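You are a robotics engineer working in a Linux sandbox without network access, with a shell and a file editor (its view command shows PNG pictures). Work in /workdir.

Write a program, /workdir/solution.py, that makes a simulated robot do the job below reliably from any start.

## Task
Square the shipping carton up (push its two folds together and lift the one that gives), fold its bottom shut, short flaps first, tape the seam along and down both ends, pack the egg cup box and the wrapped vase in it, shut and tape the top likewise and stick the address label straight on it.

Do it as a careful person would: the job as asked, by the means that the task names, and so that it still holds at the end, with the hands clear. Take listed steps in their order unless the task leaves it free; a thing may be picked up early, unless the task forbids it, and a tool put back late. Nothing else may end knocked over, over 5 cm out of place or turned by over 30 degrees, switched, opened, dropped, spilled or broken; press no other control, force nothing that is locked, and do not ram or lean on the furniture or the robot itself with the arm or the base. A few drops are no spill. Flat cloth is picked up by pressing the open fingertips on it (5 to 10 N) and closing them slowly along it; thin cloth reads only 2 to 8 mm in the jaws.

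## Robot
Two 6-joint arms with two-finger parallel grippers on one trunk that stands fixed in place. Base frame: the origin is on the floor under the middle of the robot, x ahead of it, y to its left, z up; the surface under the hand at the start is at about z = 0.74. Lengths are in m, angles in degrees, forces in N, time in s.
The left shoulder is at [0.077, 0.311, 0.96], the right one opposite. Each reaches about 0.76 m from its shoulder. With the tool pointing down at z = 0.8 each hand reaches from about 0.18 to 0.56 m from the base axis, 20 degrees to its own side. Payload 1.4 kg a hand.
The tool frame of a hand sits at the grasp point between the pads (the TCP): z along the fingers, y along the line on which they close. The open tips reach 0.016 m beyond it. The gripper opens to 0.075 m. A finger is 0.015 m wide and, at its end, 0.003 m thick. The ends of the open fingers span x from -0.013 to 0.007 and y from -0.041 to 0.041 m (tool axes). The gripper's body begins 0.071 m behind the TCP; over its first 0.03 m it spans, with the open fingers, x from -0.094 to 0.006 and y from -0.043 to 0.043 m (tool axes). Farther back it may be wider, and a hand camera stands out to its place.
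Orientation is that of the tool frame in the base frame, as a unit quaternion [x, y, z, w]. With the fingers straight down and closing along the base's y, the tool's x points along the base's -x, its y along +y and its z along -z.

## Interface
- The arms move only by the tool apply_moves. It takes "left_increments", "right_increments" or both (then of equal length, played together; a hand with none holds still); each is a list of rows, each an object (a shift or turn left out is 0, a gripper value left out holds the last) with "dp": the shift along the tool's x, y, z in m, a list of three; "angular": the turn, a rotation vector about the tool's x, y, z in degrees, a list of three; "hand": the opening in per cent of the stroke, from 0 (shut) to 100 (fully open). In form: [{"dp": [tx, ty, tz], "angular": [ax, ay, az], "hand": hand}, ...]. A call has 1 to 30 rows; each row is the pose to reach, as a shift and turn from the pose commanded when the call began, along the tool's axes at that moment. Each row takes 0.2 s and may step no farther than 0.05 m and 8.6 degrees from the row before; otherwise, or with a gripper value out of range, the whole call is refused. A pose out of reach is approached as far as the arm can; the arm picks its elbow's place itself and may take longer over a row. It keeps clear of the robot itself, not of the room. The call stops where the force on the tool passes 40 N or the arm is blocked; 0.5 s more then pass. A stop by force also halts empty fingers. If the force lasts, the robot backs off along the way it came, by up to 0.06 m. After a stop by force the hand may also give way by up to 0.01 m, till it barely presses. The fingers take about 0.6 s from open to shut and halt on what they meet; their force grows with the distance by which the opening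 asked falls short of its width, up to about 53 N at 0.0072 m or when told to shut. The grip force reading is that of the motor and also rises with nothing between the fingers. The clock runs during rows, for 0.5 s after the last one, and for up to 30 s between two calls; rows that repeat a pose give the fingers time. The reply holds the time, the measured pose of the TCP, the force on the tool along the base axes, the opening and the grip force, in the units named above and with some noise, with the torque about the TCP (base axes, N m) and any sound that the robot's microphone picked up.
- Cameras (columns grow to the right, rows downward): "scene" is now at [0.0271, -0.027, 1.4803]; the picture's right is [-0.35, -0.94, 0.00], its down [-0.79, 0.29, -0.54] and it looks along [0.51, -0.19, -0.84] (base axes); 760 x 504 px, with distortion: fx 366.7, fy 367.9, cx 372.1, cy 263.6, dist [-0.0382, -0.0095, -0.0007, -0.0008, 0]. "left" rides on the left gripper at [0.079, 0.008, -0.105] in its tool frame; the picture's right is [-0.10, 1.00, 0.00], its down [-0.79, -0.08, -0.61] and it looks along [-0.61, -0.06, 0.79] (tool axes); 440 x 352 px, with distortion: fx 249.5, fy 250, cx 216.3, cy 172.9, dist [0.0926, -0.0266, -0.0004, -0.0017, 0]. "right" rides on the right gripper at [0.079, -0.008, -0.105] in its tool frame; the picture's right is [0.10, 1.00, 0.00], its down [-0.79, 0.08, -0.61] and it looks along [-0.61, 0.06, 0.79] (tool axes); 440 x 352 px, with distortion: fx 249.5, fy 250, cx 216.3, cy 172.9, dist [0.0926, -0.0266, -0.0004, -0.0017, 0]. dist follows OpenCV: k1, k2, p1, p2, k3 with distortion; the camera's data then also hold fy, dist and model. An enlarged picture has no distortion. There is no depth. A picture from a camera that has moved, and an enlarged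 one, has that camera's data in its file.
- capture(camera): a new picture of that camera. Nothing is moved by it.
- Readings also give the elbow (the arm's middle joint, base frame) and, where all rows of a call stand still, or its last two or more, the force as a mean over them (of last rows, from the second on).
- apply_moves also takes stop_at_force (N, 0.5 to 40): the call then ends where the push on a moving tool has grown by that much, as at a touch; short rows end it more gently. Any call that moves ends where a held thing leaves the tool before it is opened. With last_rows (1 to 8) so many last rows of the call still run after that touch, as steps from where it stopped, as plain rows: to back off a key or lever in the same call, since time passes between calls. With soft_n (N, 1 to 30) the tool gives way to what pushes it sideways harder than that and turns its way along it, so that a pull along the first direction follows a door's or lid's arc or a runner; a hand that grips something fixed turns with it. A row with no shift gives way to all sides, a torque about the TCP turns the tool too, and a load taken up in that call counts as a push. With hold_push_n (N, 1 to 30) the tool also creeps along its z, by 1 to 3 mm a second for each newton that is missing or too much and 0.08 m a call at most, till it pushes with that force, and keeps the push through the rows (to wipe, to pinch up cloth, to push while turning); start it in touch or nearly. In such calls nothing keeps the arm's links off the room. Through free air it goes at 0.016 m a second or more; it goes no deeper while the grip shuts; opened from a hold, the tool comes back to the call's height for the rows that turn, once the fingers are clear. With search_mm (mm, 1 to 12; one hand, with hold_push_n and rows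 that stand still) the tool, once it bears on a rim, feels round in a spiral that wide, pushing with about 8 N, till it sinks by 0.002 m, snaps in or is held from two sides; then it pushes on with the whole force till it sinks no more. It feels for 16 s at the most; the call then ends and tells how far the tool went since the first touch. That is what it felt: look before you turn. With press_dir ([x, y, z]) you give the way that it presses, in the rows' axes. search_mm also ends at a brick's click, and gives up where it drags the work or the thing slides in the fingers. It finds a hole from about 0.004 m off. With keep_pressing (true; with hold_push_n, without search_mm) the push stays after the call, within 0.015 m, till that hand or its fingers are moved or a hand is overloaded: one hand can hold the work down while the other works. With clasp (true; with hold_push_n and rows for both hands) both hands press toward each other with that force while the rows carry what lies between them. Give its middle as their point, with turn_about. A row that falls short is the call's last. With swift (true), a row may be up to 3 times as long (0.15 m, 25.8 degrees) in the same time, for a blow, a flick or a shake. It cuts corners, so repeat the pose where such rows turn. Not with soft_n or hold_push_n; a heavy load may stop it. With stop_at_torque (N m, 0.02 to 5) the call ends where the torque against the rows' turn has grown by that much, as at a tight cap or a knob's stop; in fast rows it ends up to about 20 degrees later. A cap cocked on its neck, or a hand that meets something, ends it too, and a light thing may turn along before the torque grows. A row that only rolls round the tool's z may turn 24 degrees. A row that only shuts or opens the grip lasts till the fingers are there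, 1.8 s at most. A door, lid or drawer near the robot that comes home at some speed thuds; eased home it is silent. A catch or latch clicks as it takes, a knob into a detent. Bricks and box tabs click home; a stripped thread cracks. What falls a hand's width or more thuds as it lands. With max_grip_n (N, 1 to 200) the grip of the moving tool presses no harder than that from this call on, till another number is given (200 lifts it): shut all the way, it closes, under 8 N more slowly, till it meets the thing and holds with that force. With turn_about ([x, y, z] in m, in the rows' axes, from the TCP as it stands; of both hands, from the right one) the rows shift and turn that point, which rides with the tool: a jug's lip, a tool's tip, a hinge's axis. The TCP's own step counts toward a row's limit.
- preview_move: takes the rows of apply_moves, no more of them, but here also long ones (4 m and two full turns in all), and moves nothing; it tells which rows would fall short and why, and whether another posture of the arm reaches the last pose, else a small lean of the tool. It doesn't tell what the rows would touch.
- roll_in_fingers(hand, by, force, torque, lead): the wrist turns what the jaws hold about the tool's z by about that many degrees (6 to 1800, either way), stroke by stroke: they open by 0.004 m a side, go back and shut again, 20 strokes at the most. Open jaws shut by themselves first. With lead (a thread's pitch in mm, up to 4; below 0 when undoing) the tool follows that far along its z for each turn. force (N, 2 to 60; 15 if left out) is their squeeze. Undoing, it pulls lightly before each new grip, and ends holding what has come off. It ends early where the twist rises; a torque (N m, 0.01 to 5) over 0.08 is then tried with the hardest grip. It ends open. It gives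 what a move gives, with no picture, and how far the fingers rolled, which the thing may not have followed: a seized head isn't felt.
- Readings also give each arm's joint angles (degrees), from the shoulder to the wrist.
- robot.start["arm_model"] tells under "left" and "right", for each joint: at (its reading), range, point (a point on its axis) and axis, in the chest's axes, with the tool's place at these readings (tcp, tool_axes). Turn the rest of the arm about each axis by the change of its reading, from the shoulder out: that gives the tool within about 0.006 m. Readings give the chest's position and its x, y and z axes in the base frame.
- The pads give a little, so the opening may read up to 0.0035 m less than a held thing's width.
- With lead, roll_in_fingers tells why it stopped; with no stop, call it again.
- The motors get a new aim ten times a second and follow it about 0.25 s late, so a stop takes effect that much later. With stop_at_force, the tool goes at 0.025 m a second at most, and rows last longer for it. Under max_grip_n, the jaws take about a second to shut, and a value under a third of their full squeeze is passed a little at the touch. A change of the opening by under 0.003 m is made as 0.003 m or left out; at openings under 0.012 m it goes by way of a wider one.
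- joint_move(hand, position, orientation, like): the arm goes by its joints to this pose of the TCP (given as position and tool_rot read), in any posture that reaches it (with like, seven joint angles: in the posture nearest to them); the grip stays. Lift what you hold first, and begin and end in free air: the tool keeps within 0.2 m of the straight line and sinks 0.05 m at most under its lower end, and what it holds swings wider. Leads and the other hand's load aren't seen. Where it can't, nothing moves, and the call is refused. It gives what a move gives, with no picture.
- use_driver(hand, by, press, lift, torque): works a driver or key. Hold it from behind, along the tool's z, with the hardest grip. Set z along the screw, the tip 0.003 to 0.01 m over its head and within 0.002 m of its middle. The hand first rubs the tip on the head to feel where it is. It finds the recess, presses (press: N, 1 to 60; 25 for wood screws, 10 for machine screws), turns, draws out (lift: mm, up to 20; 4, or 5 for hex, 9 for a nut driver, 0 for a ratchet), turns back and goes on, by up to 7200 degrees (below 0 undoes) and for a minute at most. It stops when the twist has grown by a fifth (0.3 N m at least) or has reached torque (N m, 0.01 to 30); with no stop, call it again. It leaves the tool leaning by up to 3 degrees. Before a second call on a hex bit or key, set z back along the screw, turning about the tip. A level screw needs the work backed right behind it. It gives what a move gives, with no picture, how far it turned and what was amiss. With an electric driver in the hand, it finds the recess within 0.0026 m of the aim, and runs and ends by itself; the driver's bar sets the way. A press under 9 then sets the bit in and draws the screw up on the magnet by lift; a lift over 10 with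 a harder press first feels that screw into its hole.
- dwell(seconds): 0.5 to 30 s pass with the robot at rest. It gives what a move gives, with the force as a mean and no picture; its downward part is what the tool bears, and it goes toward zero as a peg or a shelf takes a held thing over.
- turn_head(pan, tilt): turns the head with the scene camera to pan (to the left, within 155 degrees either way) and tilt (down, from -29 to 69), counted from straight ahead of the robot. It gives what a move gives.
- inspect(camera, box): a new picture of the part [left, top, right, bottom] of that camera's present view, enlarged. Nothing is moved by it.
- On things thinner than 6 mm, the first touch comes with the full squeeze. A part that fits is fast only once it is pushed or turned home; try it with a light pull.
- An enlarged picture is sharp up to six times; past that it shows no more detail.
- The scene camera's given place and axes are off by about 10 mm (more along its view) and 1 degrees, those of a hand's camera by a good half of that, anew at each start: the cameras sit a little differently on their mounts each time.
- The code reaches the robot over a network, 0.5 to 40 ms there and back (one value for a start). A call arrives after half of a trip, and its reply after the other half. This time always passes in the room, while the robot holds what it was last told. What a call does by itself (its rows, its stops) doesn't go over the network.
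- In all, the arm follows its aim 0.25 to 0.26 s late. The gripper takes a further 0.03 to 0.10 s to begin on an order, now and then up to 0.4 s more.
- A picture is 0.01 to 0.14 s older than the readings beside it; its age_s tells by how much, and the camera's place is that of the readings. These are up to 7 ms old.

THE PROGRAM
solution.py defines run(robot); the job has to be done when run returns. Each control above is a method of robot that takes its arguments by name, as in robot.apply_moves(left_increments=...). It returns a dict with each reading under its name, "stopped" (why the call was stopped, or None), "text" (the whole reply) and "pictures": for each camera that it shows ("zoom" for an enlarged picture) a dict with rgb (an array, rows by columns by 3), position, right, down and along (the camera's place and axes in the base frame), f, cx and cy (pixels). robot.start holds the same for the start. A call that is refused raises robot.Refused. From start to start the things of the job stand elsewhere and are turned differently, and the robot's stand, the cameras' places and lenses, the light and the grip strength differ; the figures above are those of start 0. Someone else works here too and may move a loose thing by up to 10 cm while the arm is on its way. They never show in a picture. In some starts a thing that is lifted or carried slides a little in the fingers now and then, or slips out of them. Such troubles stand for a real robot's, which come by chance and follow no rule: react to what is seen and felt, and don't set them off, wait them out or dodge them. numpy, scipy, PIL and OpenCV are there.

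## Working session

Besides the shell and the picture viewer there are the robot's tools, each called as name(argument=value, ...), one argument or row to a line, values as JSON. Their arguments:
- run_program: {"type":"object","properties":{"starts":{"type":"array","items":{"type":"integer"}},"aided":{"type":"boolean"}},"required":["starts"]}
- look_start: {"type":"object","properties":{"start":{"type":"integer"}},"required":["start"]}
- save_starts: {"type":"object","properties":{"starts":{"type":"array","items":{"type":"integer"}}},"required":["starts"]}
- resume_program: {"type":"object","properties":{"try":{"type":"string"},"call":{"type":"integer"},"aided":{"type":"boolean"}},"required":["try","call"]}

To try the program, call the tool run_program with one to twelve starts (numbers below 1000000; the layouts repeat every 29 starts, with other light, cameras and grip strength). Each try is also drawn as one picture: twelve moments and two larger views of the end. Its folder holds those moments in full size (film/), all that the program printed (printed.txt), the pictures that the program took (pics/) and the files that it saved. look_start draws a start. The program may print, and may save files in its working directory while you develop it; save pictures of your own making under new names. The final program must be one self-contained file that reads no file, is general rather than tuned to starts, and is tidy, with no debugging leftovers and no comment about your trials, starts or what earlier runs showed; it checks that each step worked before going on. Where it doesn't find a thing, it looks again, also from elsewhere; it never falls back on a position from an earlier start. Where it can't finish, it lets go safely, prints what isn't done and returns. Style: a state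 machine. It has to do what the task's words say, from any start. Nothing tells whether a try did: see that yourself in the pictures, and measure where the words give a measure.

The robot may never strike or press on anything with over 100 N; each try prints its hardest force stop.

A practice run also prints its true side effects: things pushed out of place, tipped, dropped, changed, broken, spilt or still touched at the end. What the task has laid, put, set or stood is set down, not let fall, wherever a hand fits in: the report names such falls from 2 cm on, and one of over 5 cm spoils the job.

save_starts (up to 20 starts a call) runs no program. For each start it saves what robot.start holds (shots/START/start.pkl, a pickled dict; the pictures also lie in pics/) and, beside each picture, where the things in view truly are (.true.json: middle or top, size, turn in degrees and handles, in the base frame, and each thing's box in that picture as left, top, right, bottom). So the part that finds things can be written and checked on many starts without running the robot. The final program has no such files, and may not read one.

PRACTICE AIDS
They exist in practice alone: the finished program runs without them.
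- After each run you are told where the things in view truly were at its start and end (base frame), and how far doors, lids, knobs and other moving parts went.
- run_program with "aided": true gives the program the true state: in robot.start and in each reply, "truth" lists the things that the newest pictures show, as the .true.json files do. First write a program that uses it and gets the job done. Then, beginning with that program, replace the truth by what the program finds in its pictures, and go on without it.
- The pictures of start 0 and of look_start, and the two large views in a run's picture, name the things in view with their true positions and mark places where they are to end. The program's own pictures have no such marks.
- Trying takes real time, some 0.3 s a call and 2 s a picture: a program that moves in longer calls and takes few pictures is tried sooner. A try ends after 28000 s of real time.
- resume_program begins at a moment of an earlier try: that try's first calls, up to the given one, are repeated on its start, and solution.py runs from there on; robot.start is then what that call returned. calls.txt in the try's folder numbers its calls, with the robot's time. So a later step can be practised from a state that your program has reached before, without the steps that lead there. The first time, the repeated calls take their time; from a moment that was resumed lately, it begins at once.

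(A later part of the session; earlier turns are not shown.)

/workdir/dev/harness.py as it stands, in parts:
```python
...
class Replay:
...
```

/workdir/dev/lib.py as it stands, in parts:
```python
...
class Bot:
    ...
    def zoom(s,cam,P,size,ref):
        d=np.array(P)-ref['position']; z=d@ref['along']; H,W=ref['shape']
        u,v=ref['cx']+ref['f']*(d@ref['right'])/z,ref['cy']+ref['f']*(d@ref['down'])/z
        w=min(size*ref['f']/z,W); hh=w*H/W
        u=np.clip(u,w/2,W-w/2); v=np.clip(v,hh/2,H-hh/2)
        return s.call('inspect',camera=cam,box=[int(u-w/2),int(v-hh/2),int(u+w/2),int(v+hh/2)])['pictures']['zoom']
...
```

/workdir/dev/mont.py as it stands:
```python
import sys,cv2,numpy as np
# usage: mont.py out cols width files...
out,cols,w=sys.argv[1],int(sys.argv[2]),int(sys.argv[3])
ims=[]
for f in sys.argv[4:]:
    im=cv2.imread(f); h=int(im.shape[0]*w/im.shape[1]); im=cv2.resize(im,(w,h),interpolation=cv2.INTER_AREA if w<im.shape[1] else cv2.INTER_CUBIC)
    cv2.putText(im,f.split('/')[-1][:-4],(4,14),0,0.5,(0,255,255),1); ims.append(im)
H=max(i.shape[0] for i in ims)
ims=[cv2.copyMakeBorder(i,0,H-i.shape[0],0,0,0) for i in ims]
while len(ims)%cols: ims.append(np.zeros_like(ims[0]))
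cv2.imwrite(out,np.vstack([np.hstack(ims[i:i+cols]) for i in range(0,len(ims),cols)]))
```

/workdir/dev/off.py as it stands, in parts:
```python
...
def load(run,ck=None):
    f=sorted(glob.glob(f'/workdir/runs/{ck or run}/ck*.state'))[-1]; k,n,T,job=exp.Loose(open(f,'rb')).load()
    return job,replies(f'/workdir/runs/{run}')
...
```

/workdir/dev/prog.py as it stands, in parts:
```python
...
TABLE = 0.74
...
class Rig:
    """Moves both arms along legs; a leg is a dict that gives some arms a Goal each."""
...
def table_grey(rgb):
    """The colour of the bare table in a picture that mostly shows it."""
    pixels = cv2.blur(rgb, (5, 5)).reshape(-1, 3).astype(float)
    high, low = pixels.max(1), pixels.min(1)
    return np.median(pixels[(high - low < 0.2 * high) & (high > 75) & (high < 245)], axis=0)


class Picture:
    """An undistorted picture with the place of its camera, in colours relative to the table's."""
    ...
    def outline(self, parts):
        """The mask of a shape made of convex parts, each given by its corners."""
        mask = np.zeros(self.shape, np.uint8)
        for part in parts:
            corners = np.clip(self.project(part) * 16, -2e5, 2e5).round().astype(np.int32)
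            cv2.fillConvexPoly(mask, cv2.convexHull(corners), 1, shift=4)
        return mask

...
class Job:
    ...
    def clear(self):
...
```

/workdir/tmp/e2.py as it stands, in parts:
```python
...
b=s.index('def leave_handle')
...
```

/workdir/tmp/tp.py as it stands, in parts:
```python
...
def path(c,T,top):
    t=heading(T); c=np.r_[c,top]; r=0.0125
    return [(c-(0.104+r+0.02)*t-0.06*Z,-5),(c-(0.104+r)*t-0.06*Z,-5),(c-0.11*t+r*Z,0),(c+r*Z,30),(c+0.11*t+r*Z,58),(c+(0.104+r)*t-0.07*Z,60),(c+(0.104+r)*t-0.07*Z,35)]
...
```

```bash
cd /workdir; cat > tmp/greys.py <<'E'
import sys,pickle,glob; sys.path.insert(0,'/workdir/dev')
from prog import *
G=[]
for f in glob.glob('/workdir/shots/*/start.pkl'):
    s=pickle.load(open(f,'rb')); G.append((round(table_grey(s['pictures']['scene']['rgb']).max()),int(f.split('/')[-2])))
G.sort(); print(len(G),[g for g,_ in G]); print(G[:6],G[-12:])
for r in sorted(glob.glob('/workdir/runs/1[123]*_start*/pics/000_scene.png')):
    if r.split('/')[3][:3] in('119','128','130','131'):
        z=sorted(glob.glob(r[:-13]+'*zoom.png'))[0]
        print(r.split('/')[3],table_grey(cv2.imread(r)[:,:,::-1]).round(),table_grey(cv2.imread(z)[:,:,::-1]).round())
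E
python3 tmp/greys.py
```

```text
109 [113, 120, 124, 130, 134, 134, 136, 136, 138, 138, 138, 138, 138, 139, 139, 139, 140, 140, 141, 141, 142, 142, 143, 143, 143, 144, 144, 144, 145, 145, 146, 146, 146, 147, 147, 147, 147, 147, 148, 148, 148, 148, 149, 149, 149, 150, 150, 150, 150, 151, 151, 151, 152, 152, 152, 152, 153, 153, 153, 153, 154, 154, 154, 155, 155, 155, 156, 157, 157, 157, 157, 157, 158, 158, 158, 158, 159, 159, 160, 160, 160, 160, 160, 160, 161, 161, 163, 163, 163, 165, 166, 166, 167, 168, 168, 168, 169, 170, 171, 173, 174, 175, 176, 177, 178, 178, 182, 192, 194]
[(113, 78), (120, 6), (124, 36), (130, 84), (134, 39), (134, 2016)] [(170, 19), (171, 55), (173, 85), (174, 52), (175, 27), (176, 65), (177, 62), (178, 57), (178, 58), (182, 75), (192, 31), (194, 13)]
119_start19 [161. 170. 163.] [166. 176. 170.]
119_start22 [156. 163. 161.] [156. 163. 161.]
119_start23 [145. 155. 153.] [144. 155. 152.]
119_start8 [156. 164. 166.] [157. 165. 166.]
128_start11 [143. 146. 137.] [141. 144. 134.]
128_start18 [149. 155. 148.] [149. 155. 148.]
128_start20 [143. 147. 139.] [145. 150. 142.]
128_start23 [145. 155. 153.] [144. 155. 152.]
130_start14 [135. 138. 133.] [131. 134. 129.]
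130_start22 [156. 163. 161.] [156. 163. 160.]
130_start23 [145. 155. 153.] [144. 155. 152.]
130_start3 [150. 157. 151.] [148. 156. 150.]
131_start1016 [165. 163. 155.] [170. 168. 160.]
131_start1017 [196. 194. 187.] [166. 168. 163.]
131_start1019 [153. 161. 164.] [153. 163. 164.]
131_start1020 [156. 162. 157.] [157. 164. 159.]
```

```bash
cd /workdir; cat > tmp/seq.py <<'E'
import sys,pickle,glob,json; sys.path.insert(0,'/workdir/dev')
from prog import *
for run in sys.argv[1:]:
    o=[]
    for f in sorted(glob.glob(f'/workdir/runs/{run}/pics/*_zoom.png')):
        j=json.load(open(f[:-3]+'json'))
        if j['position'][2]>1.4 and (j['f']<600 or '-a' in run or len(o)<0):
            o.append((int(f.split('/')[-1][:3]),int(table_grey(cv2.imread(f)[:,:,::-1]).max())))
    print(run,' '.join(f'{g}' for n,g in o[:45]))
E
python3 tmp/seq.py 131_start1017 131_start1016 131_start1019 131_start1020 130_start14 130_start22 130_start3 128_start11 119_start19; P=runs/131_start1017/pics; python3 dev/mont.py tmp/c.png 3 620 $P/000_scene.png $P/003_zoom.png $P/004_zoom.png $P/038_zoom.png $P/039_zoom.png $P/057_zoom.png
```

```text
131_start1017 168 193 194 194 194 192 196 194 194 193 193 193 193 192 196 193 193 193 193 193 193 192 196 193 193 193 193 193 193 192 196 193 193 194 194 194 194 192 196 194 194 193 193 193 193
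131_start1016 170 159 159 159 159 159 159 158 162 162 158 158 158 161 160 160 160
131_start1019 164 159 159 159 159 159 159 158 159 159 160 157 157 157 160 160 160
131_start1020 164 156 156 156 156 156 156 156 157 155 156 157 154 156 156 156 156
130_start14 134 127 127 127 127 127 127 127 127 127 127 127 127 127 128 127 127 127 126 125 125 125 125 125 125 125 125 125 125 126 128 127 128 128 127 128 127 127
130_start22 163 154 154 154 154 154 154 154 157 157 157 157 157 154 154 154 156 156 156 156
130_start3 156 152 152 152 152 152 152 152 152 153 150 150 151 146 153 151 151 146 153 151 152 152 152 152
128_start11 144 137 137 137 137 137 137 136 139 139 139 139 136 140 139 140 140 140 139 140 140 137 137 137
119_start19 176 166 167 167 166 167 167 166 168 167 167 167 168 165 167 167 167
```

View /workdir/tmp/c.png

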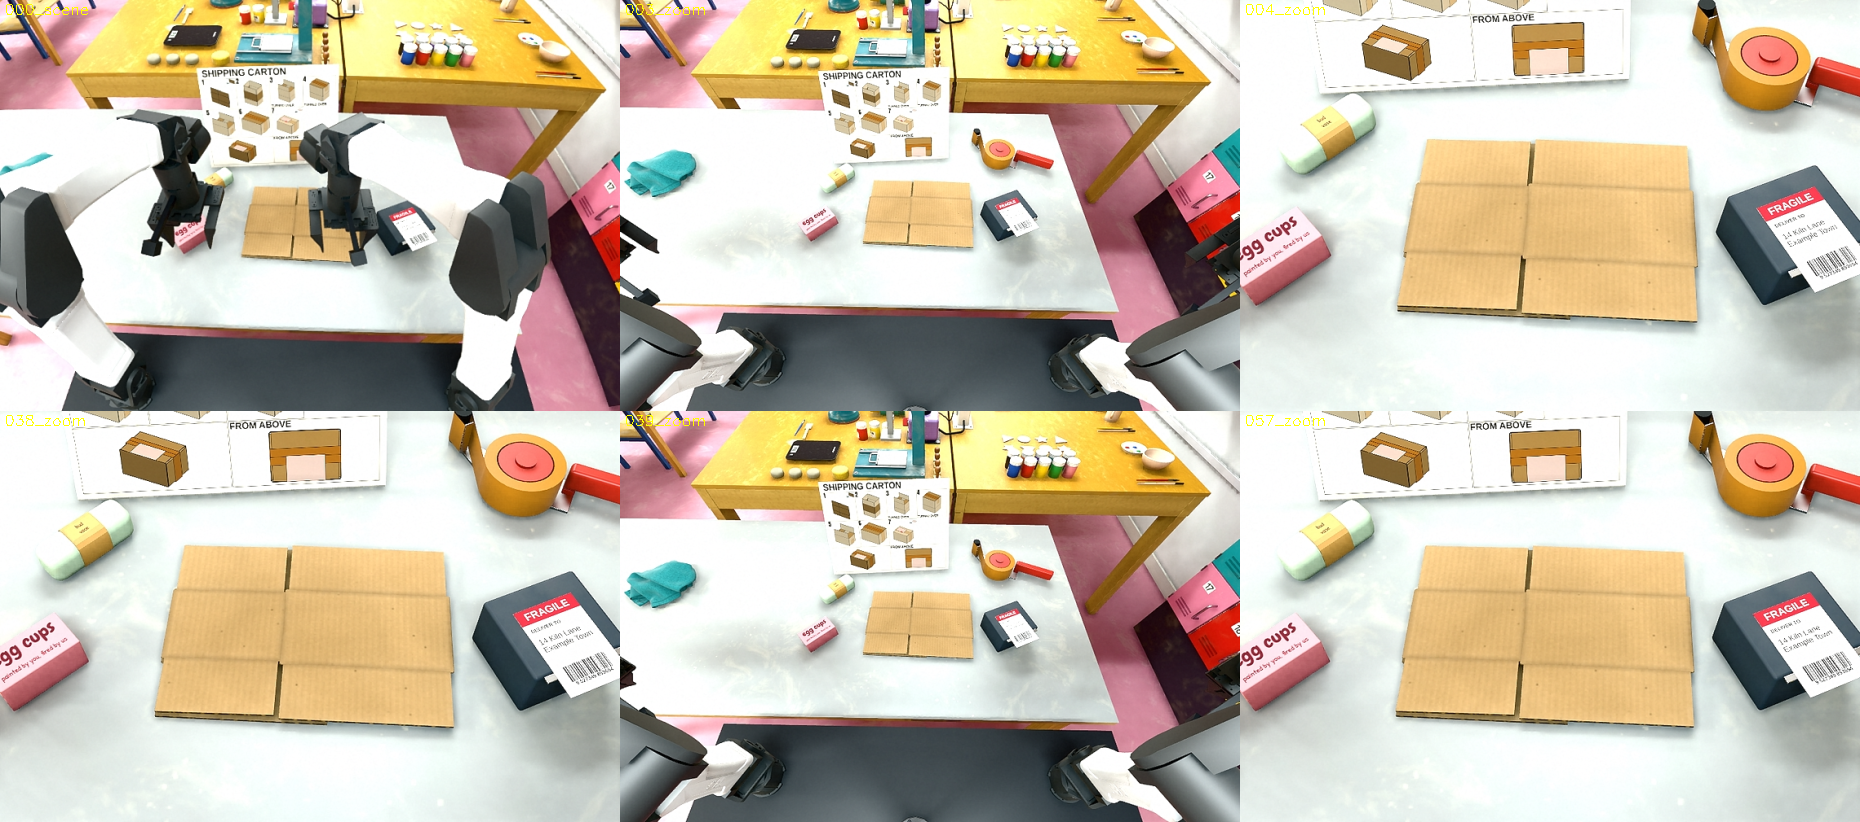

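```bash
cd /workdir; cat > tmp/greys.py <<'E'
import sys,pickle,glob,json; sys.path.insert(0,'/workdir/dev')
from prog import *
def tab(shot):
    p=Picture(shot,np.ones(3)*255); m=p.outline([[np.array([x,y,TABLE]) for x in(0.24,0.6) for y in(-0.42,0.6)]])>0
    px=cv2.blur(shot['rgb'],(5,5))[m].astype(float); hi,lo=px.max(1),px.min(1); k=(hi-lo<0.2*hi)&(hi>75)
    return np.percentile(hi[k],[25,50,75]).round().astype(int).tolist()
G=[]
for f in glob.glob('/workdir/shots/*/start.pkl'):
    s=pickle.load(open(f,'rb')); G.append((tab(s['pictures']['scene'])[1],int(f.split('/')[-2])))
G.sort(); print(len(G),[g for g,_ in G]); print(G[:6],G[-12:])
def shot(f):
    j={k:np.array(v) if isinstance(v,list) else v for k,v in json.load(open(f[:-3]+'json')).items()}; j['rgb']=cv2.imread(f)[:,:,::-1].copy(); return j
for r in sorted(glob.glob('/workdir/runs/1[123]*_start*/pics/000_scene.png')):
    if r.split('/')[3][:3] in('128','130','131'):
        z=[f for f in sorted(glob.glob(r[:-13]+'*zoom.png'))[:30] if shot(f)['f']<600 and shot(f)['position'][2]>1.4]
        print(r.split('/')[3],tab(shot(r)),[tab(shot(f)) for f in z[:2]])
E
python3 tmp/greys.py; python3 dev/mont.py tmp/c.png 4 470 shots/{13,31,75,58,57,78,6,36}/pics/000_scene.png
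```

```text
109 [111, 118, 120, 125, 130, 130, 131, 132, 133, 134, 135, 135, 135, 136, 138, 138, 138, 138, 138, 139, 139, 139, 140, 141, 141, 141, 141, 141, 142, 142, 142, 143, 144, 144, 144, 144, 146, 146, 146, 146, 146, 146, 147, 147, 148, 148, 148, 148, 149, 149, 149, 149, 149, 149, 149, 149, 150, 150, 151, 151, 151, 151, 151, 152, 152, 152, 154, 154, 155, 155, 156, 156, 156, 156, 156, 157, 157, 157, 158, 159, 159, 160, 160, 161, 162, 163, 163, 164, 165, 165, 166, 166, 166, 166, 166, 167, 169, 172, 173, 173, 175, 176, 178, 180, 181, 182, 185, 189, 202]
[(111, 78), (118, 36), (120, 6), (125, 84), (130, 39), (130, 2016)] [(172, 2001), (173, 85), (173, 2012), (175, 19), (176, 27), (178, 57), (180, 58), (181, 65), (182, 62), (185, 75), (189, 31), (202, 13)]
128_start11 [129, 144, 151] [[131, 143, 151], [124, 136, 143]]
128_start18 [146, 154, 162] [[144, 152, 158], [143, 151, 157]]
128_start20 [138, 144, 156] [[139, 148, 154], [133, 141, 148]]
128_start23 [138, 149, 160] [[140, 150, 159], [134, 143, 151]]
130_start14 [116, 131, 141] [[120, 130, 137], [113, 123, 129]]
130_start22 [156, 164, 171] [[152, 163, 170], [143, 153, 161]]
130_start23 [138, 149, 160] [[140, 150, 159], [134, 143, 151]]
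130_start3 [131, 149, 158] [[139, 155, 164], [135, 150, 159]]
131_start1016 [152, 164, 172] [[161, 171, 181], [149, 159, 168]]
131_start1017 [225, 251, 255] [[232, 251, 255], [219, 240, 252]]
131_start1019 [146, 161, 169] [[150, 162, 170], [144, 156, 164]]
131_start1020 [147, 162, 170] [[147, 159, 168], [140, 151, 160]]
```

View /workdir/tmp/c.png

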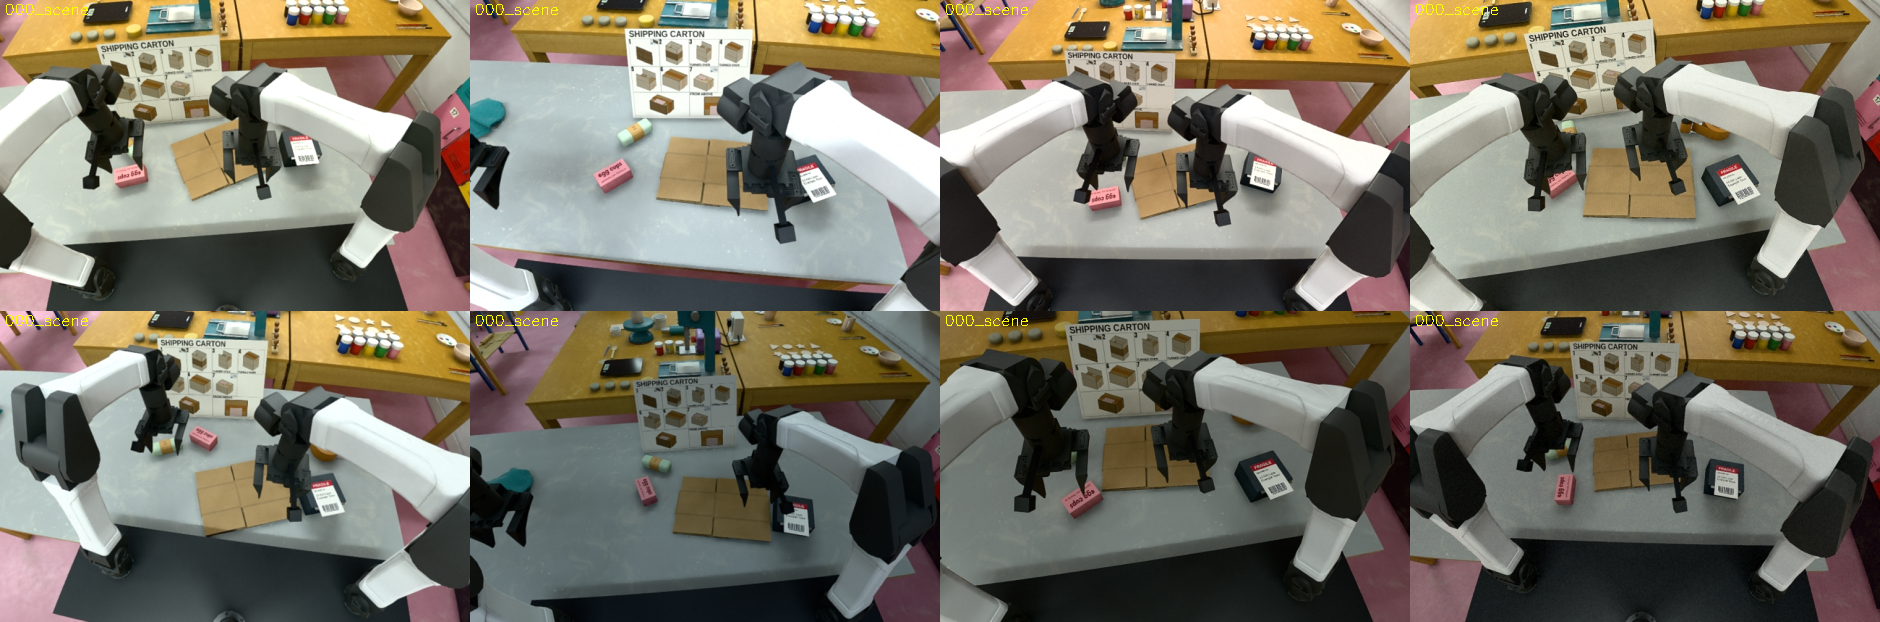

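```bash
cd /workdir; cat dev/harness.py; ls -la runs/130_start22/log.state; nproc
```

```text
import re, pickle, json, numpy as np, cv2, os, glob
np.set_printoptions(precision=3,suppress=True,linewidth=170)
class Proxy:
    "counts calls, keeps the newest truth, records replies"
    def __init__(s,robot,n=0):
        s.r=robot; s.n=n; s.truth={}; s.start=robot.start; s.Refused=robot.Refused; s.replay=getattr(robot,'replay',0) is True
        s.log=open('log.state','wb') if not s.replay else None; s.seen=set(); s.texts=open('texts.txt','w',buffering=1) if not s.replay else None; s.take('start',robot.start)
    def take(s,name,r):
        for t in r.get('truth') or []: s.truth[t['name']]=t
        for line in r.get('text','').splitlines():
            if 'leant' in line or 'out of reach' in line: print('  !',s.n,line[:200])
            if 'heard' in line and line.replace('rip','').strip(' ,')[-1]!=':': print('  ~',s.n,line[:120])
        if name in('apply_moves','joint_move') and not s.replay:
            for line in r.get('text','').splitlines():
                key=re.sub(r'[-0-9.,\[\] ]+','#',line)
                if key not in s.seen: s.seen.add(key); print(s.n,line[:300],file=s.texts)
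        if s.log:
            k={a:b for a,b in r.items() if a not in('text','arm_model')}
            k['pictures']={c:dict(p,rgb=p['rgb'][::40,::40].copy(),shape=p['rgb'].shape) for c,p in (r.get('pictures') or {}).items()}
            pickle.dump((name,s.n,k),s.log); s.log.flush()
        s.last=r; return r
    def __getattr__(s,name):
        def f(**k):
            s.n+=1
            return s.take(name,getattr(s.r,name)(**k))
        return f
def replies(folder):
    f=open(folder+'/log.state','rb'); out=[]; files=sorted(glob.glob(folder+'/pics/*_zoom.png'),key=lambda n:int(os.path.basename(n).split('_')[0]))
    while True:
        try: name,n,r=pickle.load(f)
        except EOFError: return out
        for c,p in r['pictures'].items():
            if c=='zoom' and name!='start':
                while files:
                    fn=files.pop(0); im=cv2.imread(fn)[:,:,::-1]
                    if im.shape==p['shape'] and np.abs(im[::40,::40].astype(int)-p['rgb']).mean()<1: p['rgb']=np.ascontiguousarray(im); p['file']=fn; break
                else: return out
            else: p['rgb']=np.zeros(p['shape'],np.uint8)
        r['text']=''; out.append((name,n,r))
class Replay:
    replay=True; Refused=KeyError
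    def __init__(s,folder): s.all=replies(folder); s.start=s.last=s.all.pop(0)[2]
    def __getattr__(s,name):
        def f(**k):
            if name!='inspect' and s.all[0][0]=='inspect': return dict(s.last,stopped=None)
            while s.all[0][0]!=name: s.last=s.all.pop(0)[2]
            r=s.all.pop(0)[2]
            if name!='inspect': s.last=r
            return r
        return f
-rw-r--r-- 1 agent agent 3003998 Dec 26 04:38 runs/130_start22/log.state
2
```

```bash
cd /workdir; mkdir -p tmp/rp; cat > dev/record.py <<'E'
"replay a harness run and save every outermost Eyes call with its replies"
import sys,os,copy,pickle; sys.path.insert(0,'/workdir/dev'); os.chdir('/workdir/tmp/rp')
import prog,exp,harness
from prog import *
run=sys.argv[1]; B=[]; depth=[0]; calls=[]
Rig.heard=lambda s,x:5
oc=Rig.call
def call(s,name,**k):
    r=oc(s,name,**k)
    if depth[0]: calls.append((name,{a:b for a,b in r.items() if a!='truth'}))
    elif name=='inspect': s.last_shot=r['pictures']['zoom']
    return r
Rig.call=call
def wrapit(name):
    f=getattr(Eyes,name)
    def g(self,*a):
        if depth[0]: return f(self,*a)
        rob=self.rig.robot; self.rig.robot=None; shot=self.rig.__dict__.pop('last_shot',None)
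        hand=[x for x in a if isinstance(x,Picture)]
        state=pickle.dumps((self,[x for x in a if not isinstance(x,Picture)])); self.rig.robot=rob
        calls.clear(); depth[0]=1
        try: r=f(self,*a)
        finally: depth[0]=0
        if hand: calls.append(('inspect',{'pictures':{'zoom':shot}}))
        B.append(dict(run=run,n=rob.n,name=name,state=state,calls=list(calls),hand=hand and hand[0].arm.name,result=r)); return r
    setattr(Eyes,name,g)
for n in 'find_flat find_tube find_box find_item item_under find_label measure_label label_in_hand find_gun measure_gun gun_in_hand stands_open shows_inside tape_depth'.split(): wrapit(n)
exp.CFG['away']=0
try: exp.run(harness.Replay('/workdir/runs/'+run))
except Exception as e: import traceback; traceback.print_exc()
pickle.dump(B,open(f'/workdir/tmp/eyes_{run}.pkl','wb')); print(run,len(B),collections.Counter(b['name'] for b in B))
E
(timeout 550 python3 dev/record.py 130_start22 2>&1 | tail -4 | cut -c1-900) & (timeout 550 python3 dev/record.py 130_start3 2>&1 | tail -4 | cut -c1-900); wait
```

```text
 SURVEY@0 CLEAR@39 CLEAR@62 DRAW_IN@84 OPEN_UP@136 SQUARE@156 SQUARE@183 STAND_UP@186 FOLD_SHORT@203 FOLD_LONG@240 REACH_GUN@274 REACH_GUN@287 REACH_GUN@302 TAKE_GUN@308 SET_GUN@325 TAPE_UP@341 TAPE_ALONG@349 TAPE_OVER@364 TAPE_DOWN@371 CUT_TAPE@380 CHECK_TAPE@384 LAY_GUN@394 TURN_OVER@407 TURN_OVER@436 FETCH2@440 PACK2@454 FETCH2@468 PACK2@483 FETCH2@496 FOLD_SHORT2@502 FOLD_LONG2@537 REACH_GUN2@577 TAKE_GUN2@583 SET_GUN2@601 TAPE_UP2@613 TAPE_ALONG2@621 TAPE_OVER2@637 TAPE_DOWN2@644 CUT_TAPE2@653 CHECK_TAPE2@657 LAY_GUN2@667 TAKE_LABEL2@682 STICK_LABEL2@718 RUB_LABEL2@738 TIDY2@753 TIDY2@767 -> DONE 772 21s bb=90 bt=90 fb=90 ft=90 lb=89 lt=89 lw=89 rb=89 rt=89 front [0.476, -0.044, 0.795] -160/90
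label [-2. 17. 55.] 1 []
130_start22 80 Counter({'find_box': 27, 'find_flat': 7, 'find_gun': 7, 'item_under': 6, 'gun_in_hand': 6, 'shows_inside': 6, 'measure_gun': 5, 'find_tube': 4, 'find_item': 3, 'find_label': 2, 'tape_depth': 2, 'stands_open': 2, 'measure_label': 2, 'label_in_hand': 1})
Trouble while trying to get the tape gun within reach: the right hand is held off its way.
 SURVEY@0 CLEAR@39 CLEAR@62 DRAW_IN@81 OPEN_UP@96 SQUARE@116 SQUARE@144 STAND_UP@147 FOLD_SHORT@164 FOLD_LONG@201 REACH_GUN@237 REACH_GUN@254 TAKE_GUN@260 SET_GUN@275 TAPE_UP@290 TAPE_ALONG@301 TAPE_OVER@316 TAPE_DOWN@324 CUT_TAPE@333 CHECK_TAPE@337 LAY_GUN@347 TURN_OVER@364 TURN_OVER@392 FETCH2@396 PACK2@411 FETCH2@426 PACK2@444 FETCH2@457 FOLD_SHORT2@477 FOLD_LONG2@523 REACH_GUN2@562 TAKE_GUN2@568 SET_GUN2@583 TAPE_UP2@595 TAPE_ALONG2@604 TAPE_OVER2@621 TAPE_DOWN2@629 CUT_TAPE2@638 CHECK_TAPE2@642 LAY_GUN2@652 TAKE_LABEL2@667 STICK_LABEL2@704 RUB_LABEL2@723 TIDY2@739 -> DONE 744 25s bb=90 bt=90 fb=90 ft=90 lb=89 lt=90 lw=89 rb=89 rt=90 front [0.476, -0.047, 0.795] -162/90
label [ 1. 18. 55.] -1 []
130_start3 73 Counter({'find_box': 27, 'item_under': 6, 'gun_in_hand': 6, 'shows_inside': 6, 'find_gun': 5, 'find_flat': 4, 'find_tube': 4, 'find_item': 3, 'measure_gun': 3, 'find_label': 2, 'tape_depth': 2, 'stands_open': 2, 'measure_label': 2, 'label_in_hand': 1})
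```

```bash
cd /workdir; wc -l dev/src/*.py; cat dev/src/40_vision.py
```

```text
   103 dev/src/10_geometry.py
   202 dev/src/20_arm.py
   229 dev/src/30_rig.py
   167 dev/src/40_vision.py
   183 dev/src/45_things.py
   352 dev/src/48_eyes.py
   183 dev/src/50_wares.py
   178 dev/src/55_square.py
   130 dev/src/60_flaps.py
   365 dev/src/70_tape.py
    83 dev/src/80_label.py
   387 dev/src/90_job.py
  2562 total
# -------------------------------------------------------------------------------------- vision

Colour = collections.namedtuple("Colour", "hue hue_range saturation value")
BROWN = Colour(34, 13, 0.25, 0.1)
PINK = Colour(352, 14, 0.2, 0.5)
MINT = Colour(112, 42, 0.055, 0.6)
RED = Colour(0, 16, 0.4, 0.3)
VIVID_RED = Colour(4, 16, 0.62, 0.4)

Fit = collections.namedtuple("Fit", "values fill spill")
Blob = collections.namedtuple("Blob", "centre yaw length width")


def ramp(values):
    return np.clip(values, -1, 1).astype(np.float32)


def disc(radius):
    return cv2.getStructuringElement(cv2.MORPH_ELLIPSE, (2 * int(radius) + 1,) * 2)


def table_grey(rgb):
    """The colour of the bare table in a picture that mostly shows it."""
    pixels = cv2.blur(rgb, (5, 5)).reshape(-1, 3).astype(float)
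    high, low = pixels.max(1), pixels.min(1)
    return np.median(pixels[(high - low < 0.2 * high) & (high > 75) & (high < 245)], axis=0)


class Picture:
    """An undistorted picture with the place of its camera, in colours relative to the table's."""

    def __init__(self, shot, grey, arm=None):
        self.shape, self.arm, self.reading = shot["rgb"].shape[:2], arm, arm and arm.reading
        self.lens = np.array([[shot["f"], 0, shot["cx"]], [0, shot["f"], shot["cy"]], [0, 0, 1]])
        self.given = shot["position"], np.column_stack([shot[name] for name in ("right", "down", "along")])
        self.place(np.zeros(6))
        smooth = cv2.GaussianBlur((shot["rgb"] / grey).astype(np.float32), (0, 0), 0.9)
        self.hue, self.saturation, self.value = cv2.split(cv2.cvtColor(smooth, cv2.COLOR_RGB2HSV))
        red, green, _ = cv2.split(cv2.blur(shot["rgb"], (3, 3)).astype(np.float32))
        self.glare, self.blush = (np.maximum(red, green) > 247) & (self.saturation < 0.3), red - green
        self.hidden = np.zeros(self.shape, bool)
        if arm:
            self.hidden = cv2.dilate(((self.black() > 0) & (self.value < 0.45)).astype(np.uint8), disc(2)) > 0

    def place(self, mount):
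        """Correct the camera's given pose by its arm's errors and by a shift and turn on its mount."""
        position, axes = self.given
        if self.arm:
            true_position, true_axes = self.arm.true_pose(self.reading)
            turn = true_axes @ self.arm.read_pose(self.reading[1])[1].T
            position, axes = true_position + turn @ (position - self.reading[0]), turn @ axes
        self.position = position + axes @ mount[:3]
        self.matrix = self.lens @ (axes @ turned(mount[3:])).T

    def project(self, points):
        pixels = (np.asarray(points) - self.position) @ self.matrix.T
        return pixels[..., :2] / np.maximum(pixels[..., 2:], 0.02)

    def on_plane(self, pixels, z):
        rays = np.insert(np.asarray(pixels, float), 2, 1, axis=-1) @ np.linalg.inv(self.matrix).T
        return self.position + rays * (z - self.position[2]) / np.minimum(rays[..., 2:], -1e-3)

    def scale(self, point):
        """Pixels per metre at this point."""
        return self.lens[0, 0] / max((point - self.position) @ self.matrix[2], 0.02)

    def sample(self, image, points):
        pixels = self.project(points).astype(np.float32).reshape(1, -1, 2)
        values = cv2.remap(image, pixels, None, cv2.INTER_LINEAR)
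        return values.reshape(np.shape(points)[:-1])

    def outline(self, parts):
        """The mask of a shape made of convex parts, each given by its corners."""
        mask = np.zeros(self.shape, np.uint8)
        for part in parts:
            corners = np.clip(self.project(part) * 16, -2e5, 2e5).round().astype(np.int32)
            cv2.fillConvexPoly(mask, cv2.convexHull(corners), 1, shift=4)
        return mask

    def hide(self, links):
        """Mark what these rods (end, end, radius) stand before."""
        mask = np.zeros(self.shape, np.uint8)
        for start, end, radius in links:
            for point in np.linspace(start, end, 12):
                if (point - self.position) @ self.matrix[2] > 0.1:
                    cv2.circle(mask, self.project(point).astype(int), int(radius * self.scale(point)), 1, -1)
        self.hidden |= mask > 0

    def borrow(self, matrix, mask):
        """A mask from another picture taken at the same place, as it lies in this one."""
        mapping = self.matrix @ np.linalg.inv(matrix)
        return cv2.warpPerspective(mask.astype(np.uint8), mapping, self.shape[::-1]) > 0

    def coloured(self, colour):
        """From 1 where the colour surely is to -1 where it surely is not; 0 where unseen."""
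        off = np.abs(wrap(self.hue - colour.hue))
        score = ramp(np.minimum.reduce([3 - 3 * off / colour.hue_range,
                                        2 * self.saturation / colour.saturation - 2,
                                        5 * self.value / colour.value - 5]))
        score[self.black() > 0] = -0.3
        score[self.hidden] = 0
        return score

    def black(self):
        return ramp(np.minimum((0.62 - self.value) / 0.1, (0.12 - self.saturation * self.value) / 0.04))

    def white(self):
        score = ramp(np.minimum((self.value - 1.24) / 0.1, (0.2 - self.saturation) / 0.08))
        score[self.hidden] = 0
        return score

    def blobs(self, mask, z):
        """The patches of a mask as rectangles on the level z."""
        outlines, _ = cv2.findContours(mask.astype(np.uint8), cv2.RETR_EXTERNAL, cv2.CHAIN_APPROX_NONE)
        for outline in (outline for outline in outlines if len(outline) > 20):
            points = self.on_plane(outline[:, 0], z)[:, :2].astype(np.float32)
            centre, sides, yaw = cv2.minAreaRect(points)
            yield Blob(at_height(centre, z), yaw + 90 * (sides[1] > sides[0]), max(sides), min(sides))

    def fit(self, score, shape, start, spread, prior=20):
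        """The values for which shape(*values) best covers the score map.

        A value that is one spread from its start costs as much as `prior` square millimetres
        of mismatch.  Also tells how well the shape is filled and how much colour lies round it.
        """
        start, spread = np.asarray(start, float), np.asarray(spread, float)
        scale = self.scale(np.vstack(shape(*start)).mean(0)) / 1000

        def cost(steps):
            covered = self.outline(shape(*(start + steps * spread)))
            return prior * steps @ steps - np.vdot(score, covered.astype(np.float32)) / scale ** 2

        steps = np.zeros(len(start))
        for size in (1.0, -0.4, 0.15):
            simplex = steps + size * np.vstack([np.zeros(len(start)), np.eye(len(start))])
            steps = minimize(cost, steps, method="Nelder-Mead", options={
                "initial_simplex": simplex, "xatol": 0.02, "fatol": 3, "maxfev": 70 * len(start)}).x
        values = start + steps * spread
        inside = self.outline(shape(*values))
        around = cv2.dilate(inside, disc(12 * scale + 2)) > cv2.dilate(inside, disc(3 * scale + 1))
        seen = score != 0
        return Fit(values, *((score[part] > 0).sum() / max((seen & part).sum(), 0.3 * part.sum(), 1)
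                             for part in (inside > 0, around)))


def finger_offset(picture, arm):
    """By how many pixels the shut fingertips lie off their read place, or None if not seen."""
    def wedge(margin):
        return [[arm.at([x, y, z]) for z, xs, half in ((0.016 + margin, (-0.0035, 0.003), 0.003),
                                                       (-0.006, (-0.019, 0.004), 0.008))
                 for x in (xs[0] - margin, xs[1] + margin) for y in (-half - margin, half + margin)]]

    finger, surround = picture.outline(wedge(0)), picture.outline(wedge(0.005))
    behind = picture.outline([[arm.at([x, y, z]) for x in (-0.03, 0.012) for y in (-0.015, 0.015)
                               for z in (-0.006, -0.02)]])
    rim = surround * (1 - finger) * (1 - behind)
    left, top, width, height = cv2.boundingRect(surround)
    if not rim.any():
        return None
    pattern = (finger / finger.sum() - rim / rim.sum())[top:top + height, left:left + width]
    match = cv2.matchTemplate(picture.black(), pattern.astype(np.float32), cv2.TM_CCORR)
    near = cv2.circle(np.zeros(match.shape, np.uint8), (left, top),
                      int((0.02 if picture.arm else 0.05) * picture.scale(arm.at(TIP))), 1, -1)
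    _, best, _, place = cv2.minMaxLoc(match, near)
    return np.subtract(place, (left, top)) if best > 1.3 else None
```

```bash
cd /workdir; cat dev/src/45_things.py
```

```text
# ------------------------------------------------------------------------ the things of the job

LONG, SHORT, HEIGHT, FLAP, CARD = 0.2, 0.14, 0.106, 0.07, 0.0037


def cuboid(centre, axes, size, chamfer=0.0):
    signs = np.array(list(itertools.product((-1, 1), repeat=3)))
    halves = np.asarray(size) / 2 - chamfer * (1 - np.eye(3))
    return centre + np.vstack([signs * half for half in halves]) @ axes.T


class Placed:
    """Something on the table: a point of it, its yaw and its level axes ex and ey."""

    def __init__(self, x, y, yaw):
        self.point, self.yaw = np.array([x, y, TABLE]), yaw
        self.ex, self.ey = heading(yaw), heading(yaw + 90)

    def at(self, along=0.0, across=0.0, up=0.0):
        return self.point + along * self.ex + across * self.ey + up * Z

    def toward(self, other, part):
        """The place this part of the way to another one."""
        point = self.point + part * (other.point - self.point)
        return Placed(*point[:2], self.yaw + part * wrap(other.yaw - self.yaw))

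    def near(self, other, shift, turn):
        return norm(other.point - self.point) < shift and abs(wrap(other.yaw - self.yaw)) < turn


class Tube(Placed):
    """The carton lying on its front wall, flat or opened by `angle`.

    Its point is the middle of the fold that stays on the table; ex runs over the front wall to
    the other fold and the bottom flaps lie toward -ey.
    """

    def __init__(self, x, y, yaw, angle=2):
        super().__init__(x, y, yaw)
        self.angle = angle
        self.centre = self.at((LONG + SHORT * cos(angle)) / 2)

    def shape(self):
        side = cos(self.angle) * self.ex + sin(self.angle) * Z
        fold, walls, flaps = self.at(up=CARD), [], []
        for way, length in ((self.ex, LONG), (side, SHORT), (-self.ex, LONG), (-side, SHORT)):
            outer = fold + CARD * np.cross(self.ey, way)
            for part, more, half in ((walls, 0.002, HEIGHT / 2), (flaps, -0.002, HEIGHT / 2 + FLAP)):
                part += [outer + along * way + across * self.ey
                         for along in (-more, length + more) for across in (-half, half)]
            fold = fold + length * way
        return [walls, flaps]


class Box(Placed):
    """The standing carton, with its long walls along ex and its front wall toward -ey.

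    `high` is the height of the upper hinges.  The upper flaps (short at -ex and +ex, long at -ey
    and +ey) are folded in by `flaps`, and the short walls are out of square by `skew`.
    """

    ON_FLAPS, ON_BOTTOM = 0.179, 0.110

    def __init__(self, x, y, yaw, high, skew=0.0, flaps=(0, 0, 0, 0)):
        super().__init__(x, y, yaw)
        self.high, self.skew, self.flaps = high, skew, tuple(flaps)

    def changed(self, place=None, flaps=None):
        place = place or self
        return Box(*place.point[:2], place.yaw, self.high, self.skew, flaps or self.flaps)

    def shape(self):
        along, across = (LONG / 2 + 0.002) * self.ex, (SHORT / 2 + 0.002) * heading(self.yaw + 90 + self.skew)
        parts = [[self.at(up=up) + a * along + b * across
                  for up in (0, self.high) for a in (-1, 1) for b in (-1, 1)]]
        hinges = ((-along, across), (along, across), (-across, along), (across, along))
        for (out, half), angle in zip(hinges, self.flaps):
            way = cos(angle) * Z - sin(angle) * unit(out)
            parts.append([self.at(up=self.high) + out + end * 0.97 * half + r * way
                          for end in (-1, 1) for r in (0, FLAP)])
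        return parts


Ware = collections.namedtuple("Ware", "name colour size chamfer")
EGG_BOX = Ware("egg cup box", PINK, (0.1, 0.054, 0.046), 0.0)
VASE = Ware("wrapped vase", MINT, (0.125, 0.046, 0.044), 0.007)


class Item(Placed):
    """One of the wares, lying with its length along ex."""

    def __init__(self, ware, x, y, yaw, floor=0.0):
        super().__init__(x, y, yaw)
        self.ware, self.centre = ware, self.at(up=floor + ware.size[2] / 2)

    def shape(self):
        return [cuboid(self.centre, rot(Z, self.yaw), self.ware.size, self.ware.chamfer)]


class Label(Placed):
    """The address label, its red band toward ex; it bends in three strips."""

    LENGTH, WIDTH, STRIP, ON_FEEDER = 0.114, 0.076, 0.038, 0.075

    def __init__(self, x, y, yaw, high=ON_FEEDER):
        super().__init__(x, y, yaw)
        self.centre = self.at(up=high)

    def shape(self):
        return [cuboid(self.centre, rot(Z, self.yaw), (self.LENGTH, self.WIDTH, 0))]


class Feeder(Placed):
    """The block that holds out the label."""

    HALF = 0.06

    def __init__(self, label):
        super().__init__(*label.at(0.026)[:2], label.yaw)
        self.left_edge = self.point[1] + self.HALF * np.abs(self.ex).sum()

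    def gap(self, gun):
        """How far the gun's roll is from it."""
        offset = np.abs((gun.point - self.point) @ rot(Z, self.yaw))
        return norm(np.maximum(offset - self.HALF, 0)) - Gun.RADIUS


class HeldLabel:
    """The label between the fingers of a hand that is rolled by `roll`.

    It lies `aside` of them, reaches `deep` into them, is turned by `twist` and droops at each crease.
    """

    DEEP = 0.014

    def __init__(self, roll, aside=0.0, deep=DEEP, twist=0.0, droop=0.0):
        self.roll, self.values, self.face = roll, (aside, deep, twist, droop), np.sign(roll) * Y
        self.twist = rot(self.face, twist)
        self.edge = TIP + self.twist @ (aside * X - deep * Z)
        self.crease = self.edge + Label.STRIP * self.twist[:, 2]

    def shape(self, arm):
        angles = self.values[3] * np.arange(3)[:, None]
        strips = Label.STRIP * (cos(angles) * self.twist[:, 2] - sin(angles) * self.face)
        ends, half = self.edge + np.cumsum([TCP, *strips], axis=0), Label.WIDTH / 2 * self.twist[:, 0]
        return [[arm.at(end + side * half) for end in ends[first:first + 2] for side in (-1, 1)]
                for first in range(3)]


class Gun(Placed):
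    """The tape gun lying on its side; its point is under the roll and its handle runs along ex."""

    RADIUS, MIDDLE, TOP = 0.055, 0.029, 0.054
    WEIGHT, ROLLER = (0.017, 0.009), np.array([-0.106, 0.061, 0])
    HUB = np.array([0.038 * heading(a) + 0.025 * Z for a in range(0, 360, 20)])
    HANDLE = cuboid(np.array([0.129, 0.026, 0]), np.eye(3), (0.118, 0.02, 0.032), 0.002)

    @classmethod
    def red_parts(cls, origin, axes):
        return [origin + part @ axes.T for part in (cls.HUB, cls.HANDLE)]

    def __init__(self, x, y, yaw):
        super().__init__(x, y, yaw)
        self.centre = self.at(0.035, 0.009)

    def shape(self):
        return self.red_parts(self.at(up=self.MIDDLE), rot(Z, self.yaw))


class HeldGun:
    """The tape gun in the tool's axes: how far out its roll is, how deep it sits, how it has swung."""

    OUT = 0.095

    def __init__(self, out=OUT, deep=-0.009, swing=0.0):
        self.values, self.swing = (out, deep, swing), rot(Y, swing)
        self.origin, self.axes = deep * Z + self.swing @ (out, -0.024, 0), self.swing @ np.diag([-1, 1, -1])
        self.roller = self.origin + self.axes @ Gun.ROLLER

    def shape(self, arm):
        return Gun.red_parts(arm.at(self.origin), arm.axes @ self.axes)
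```

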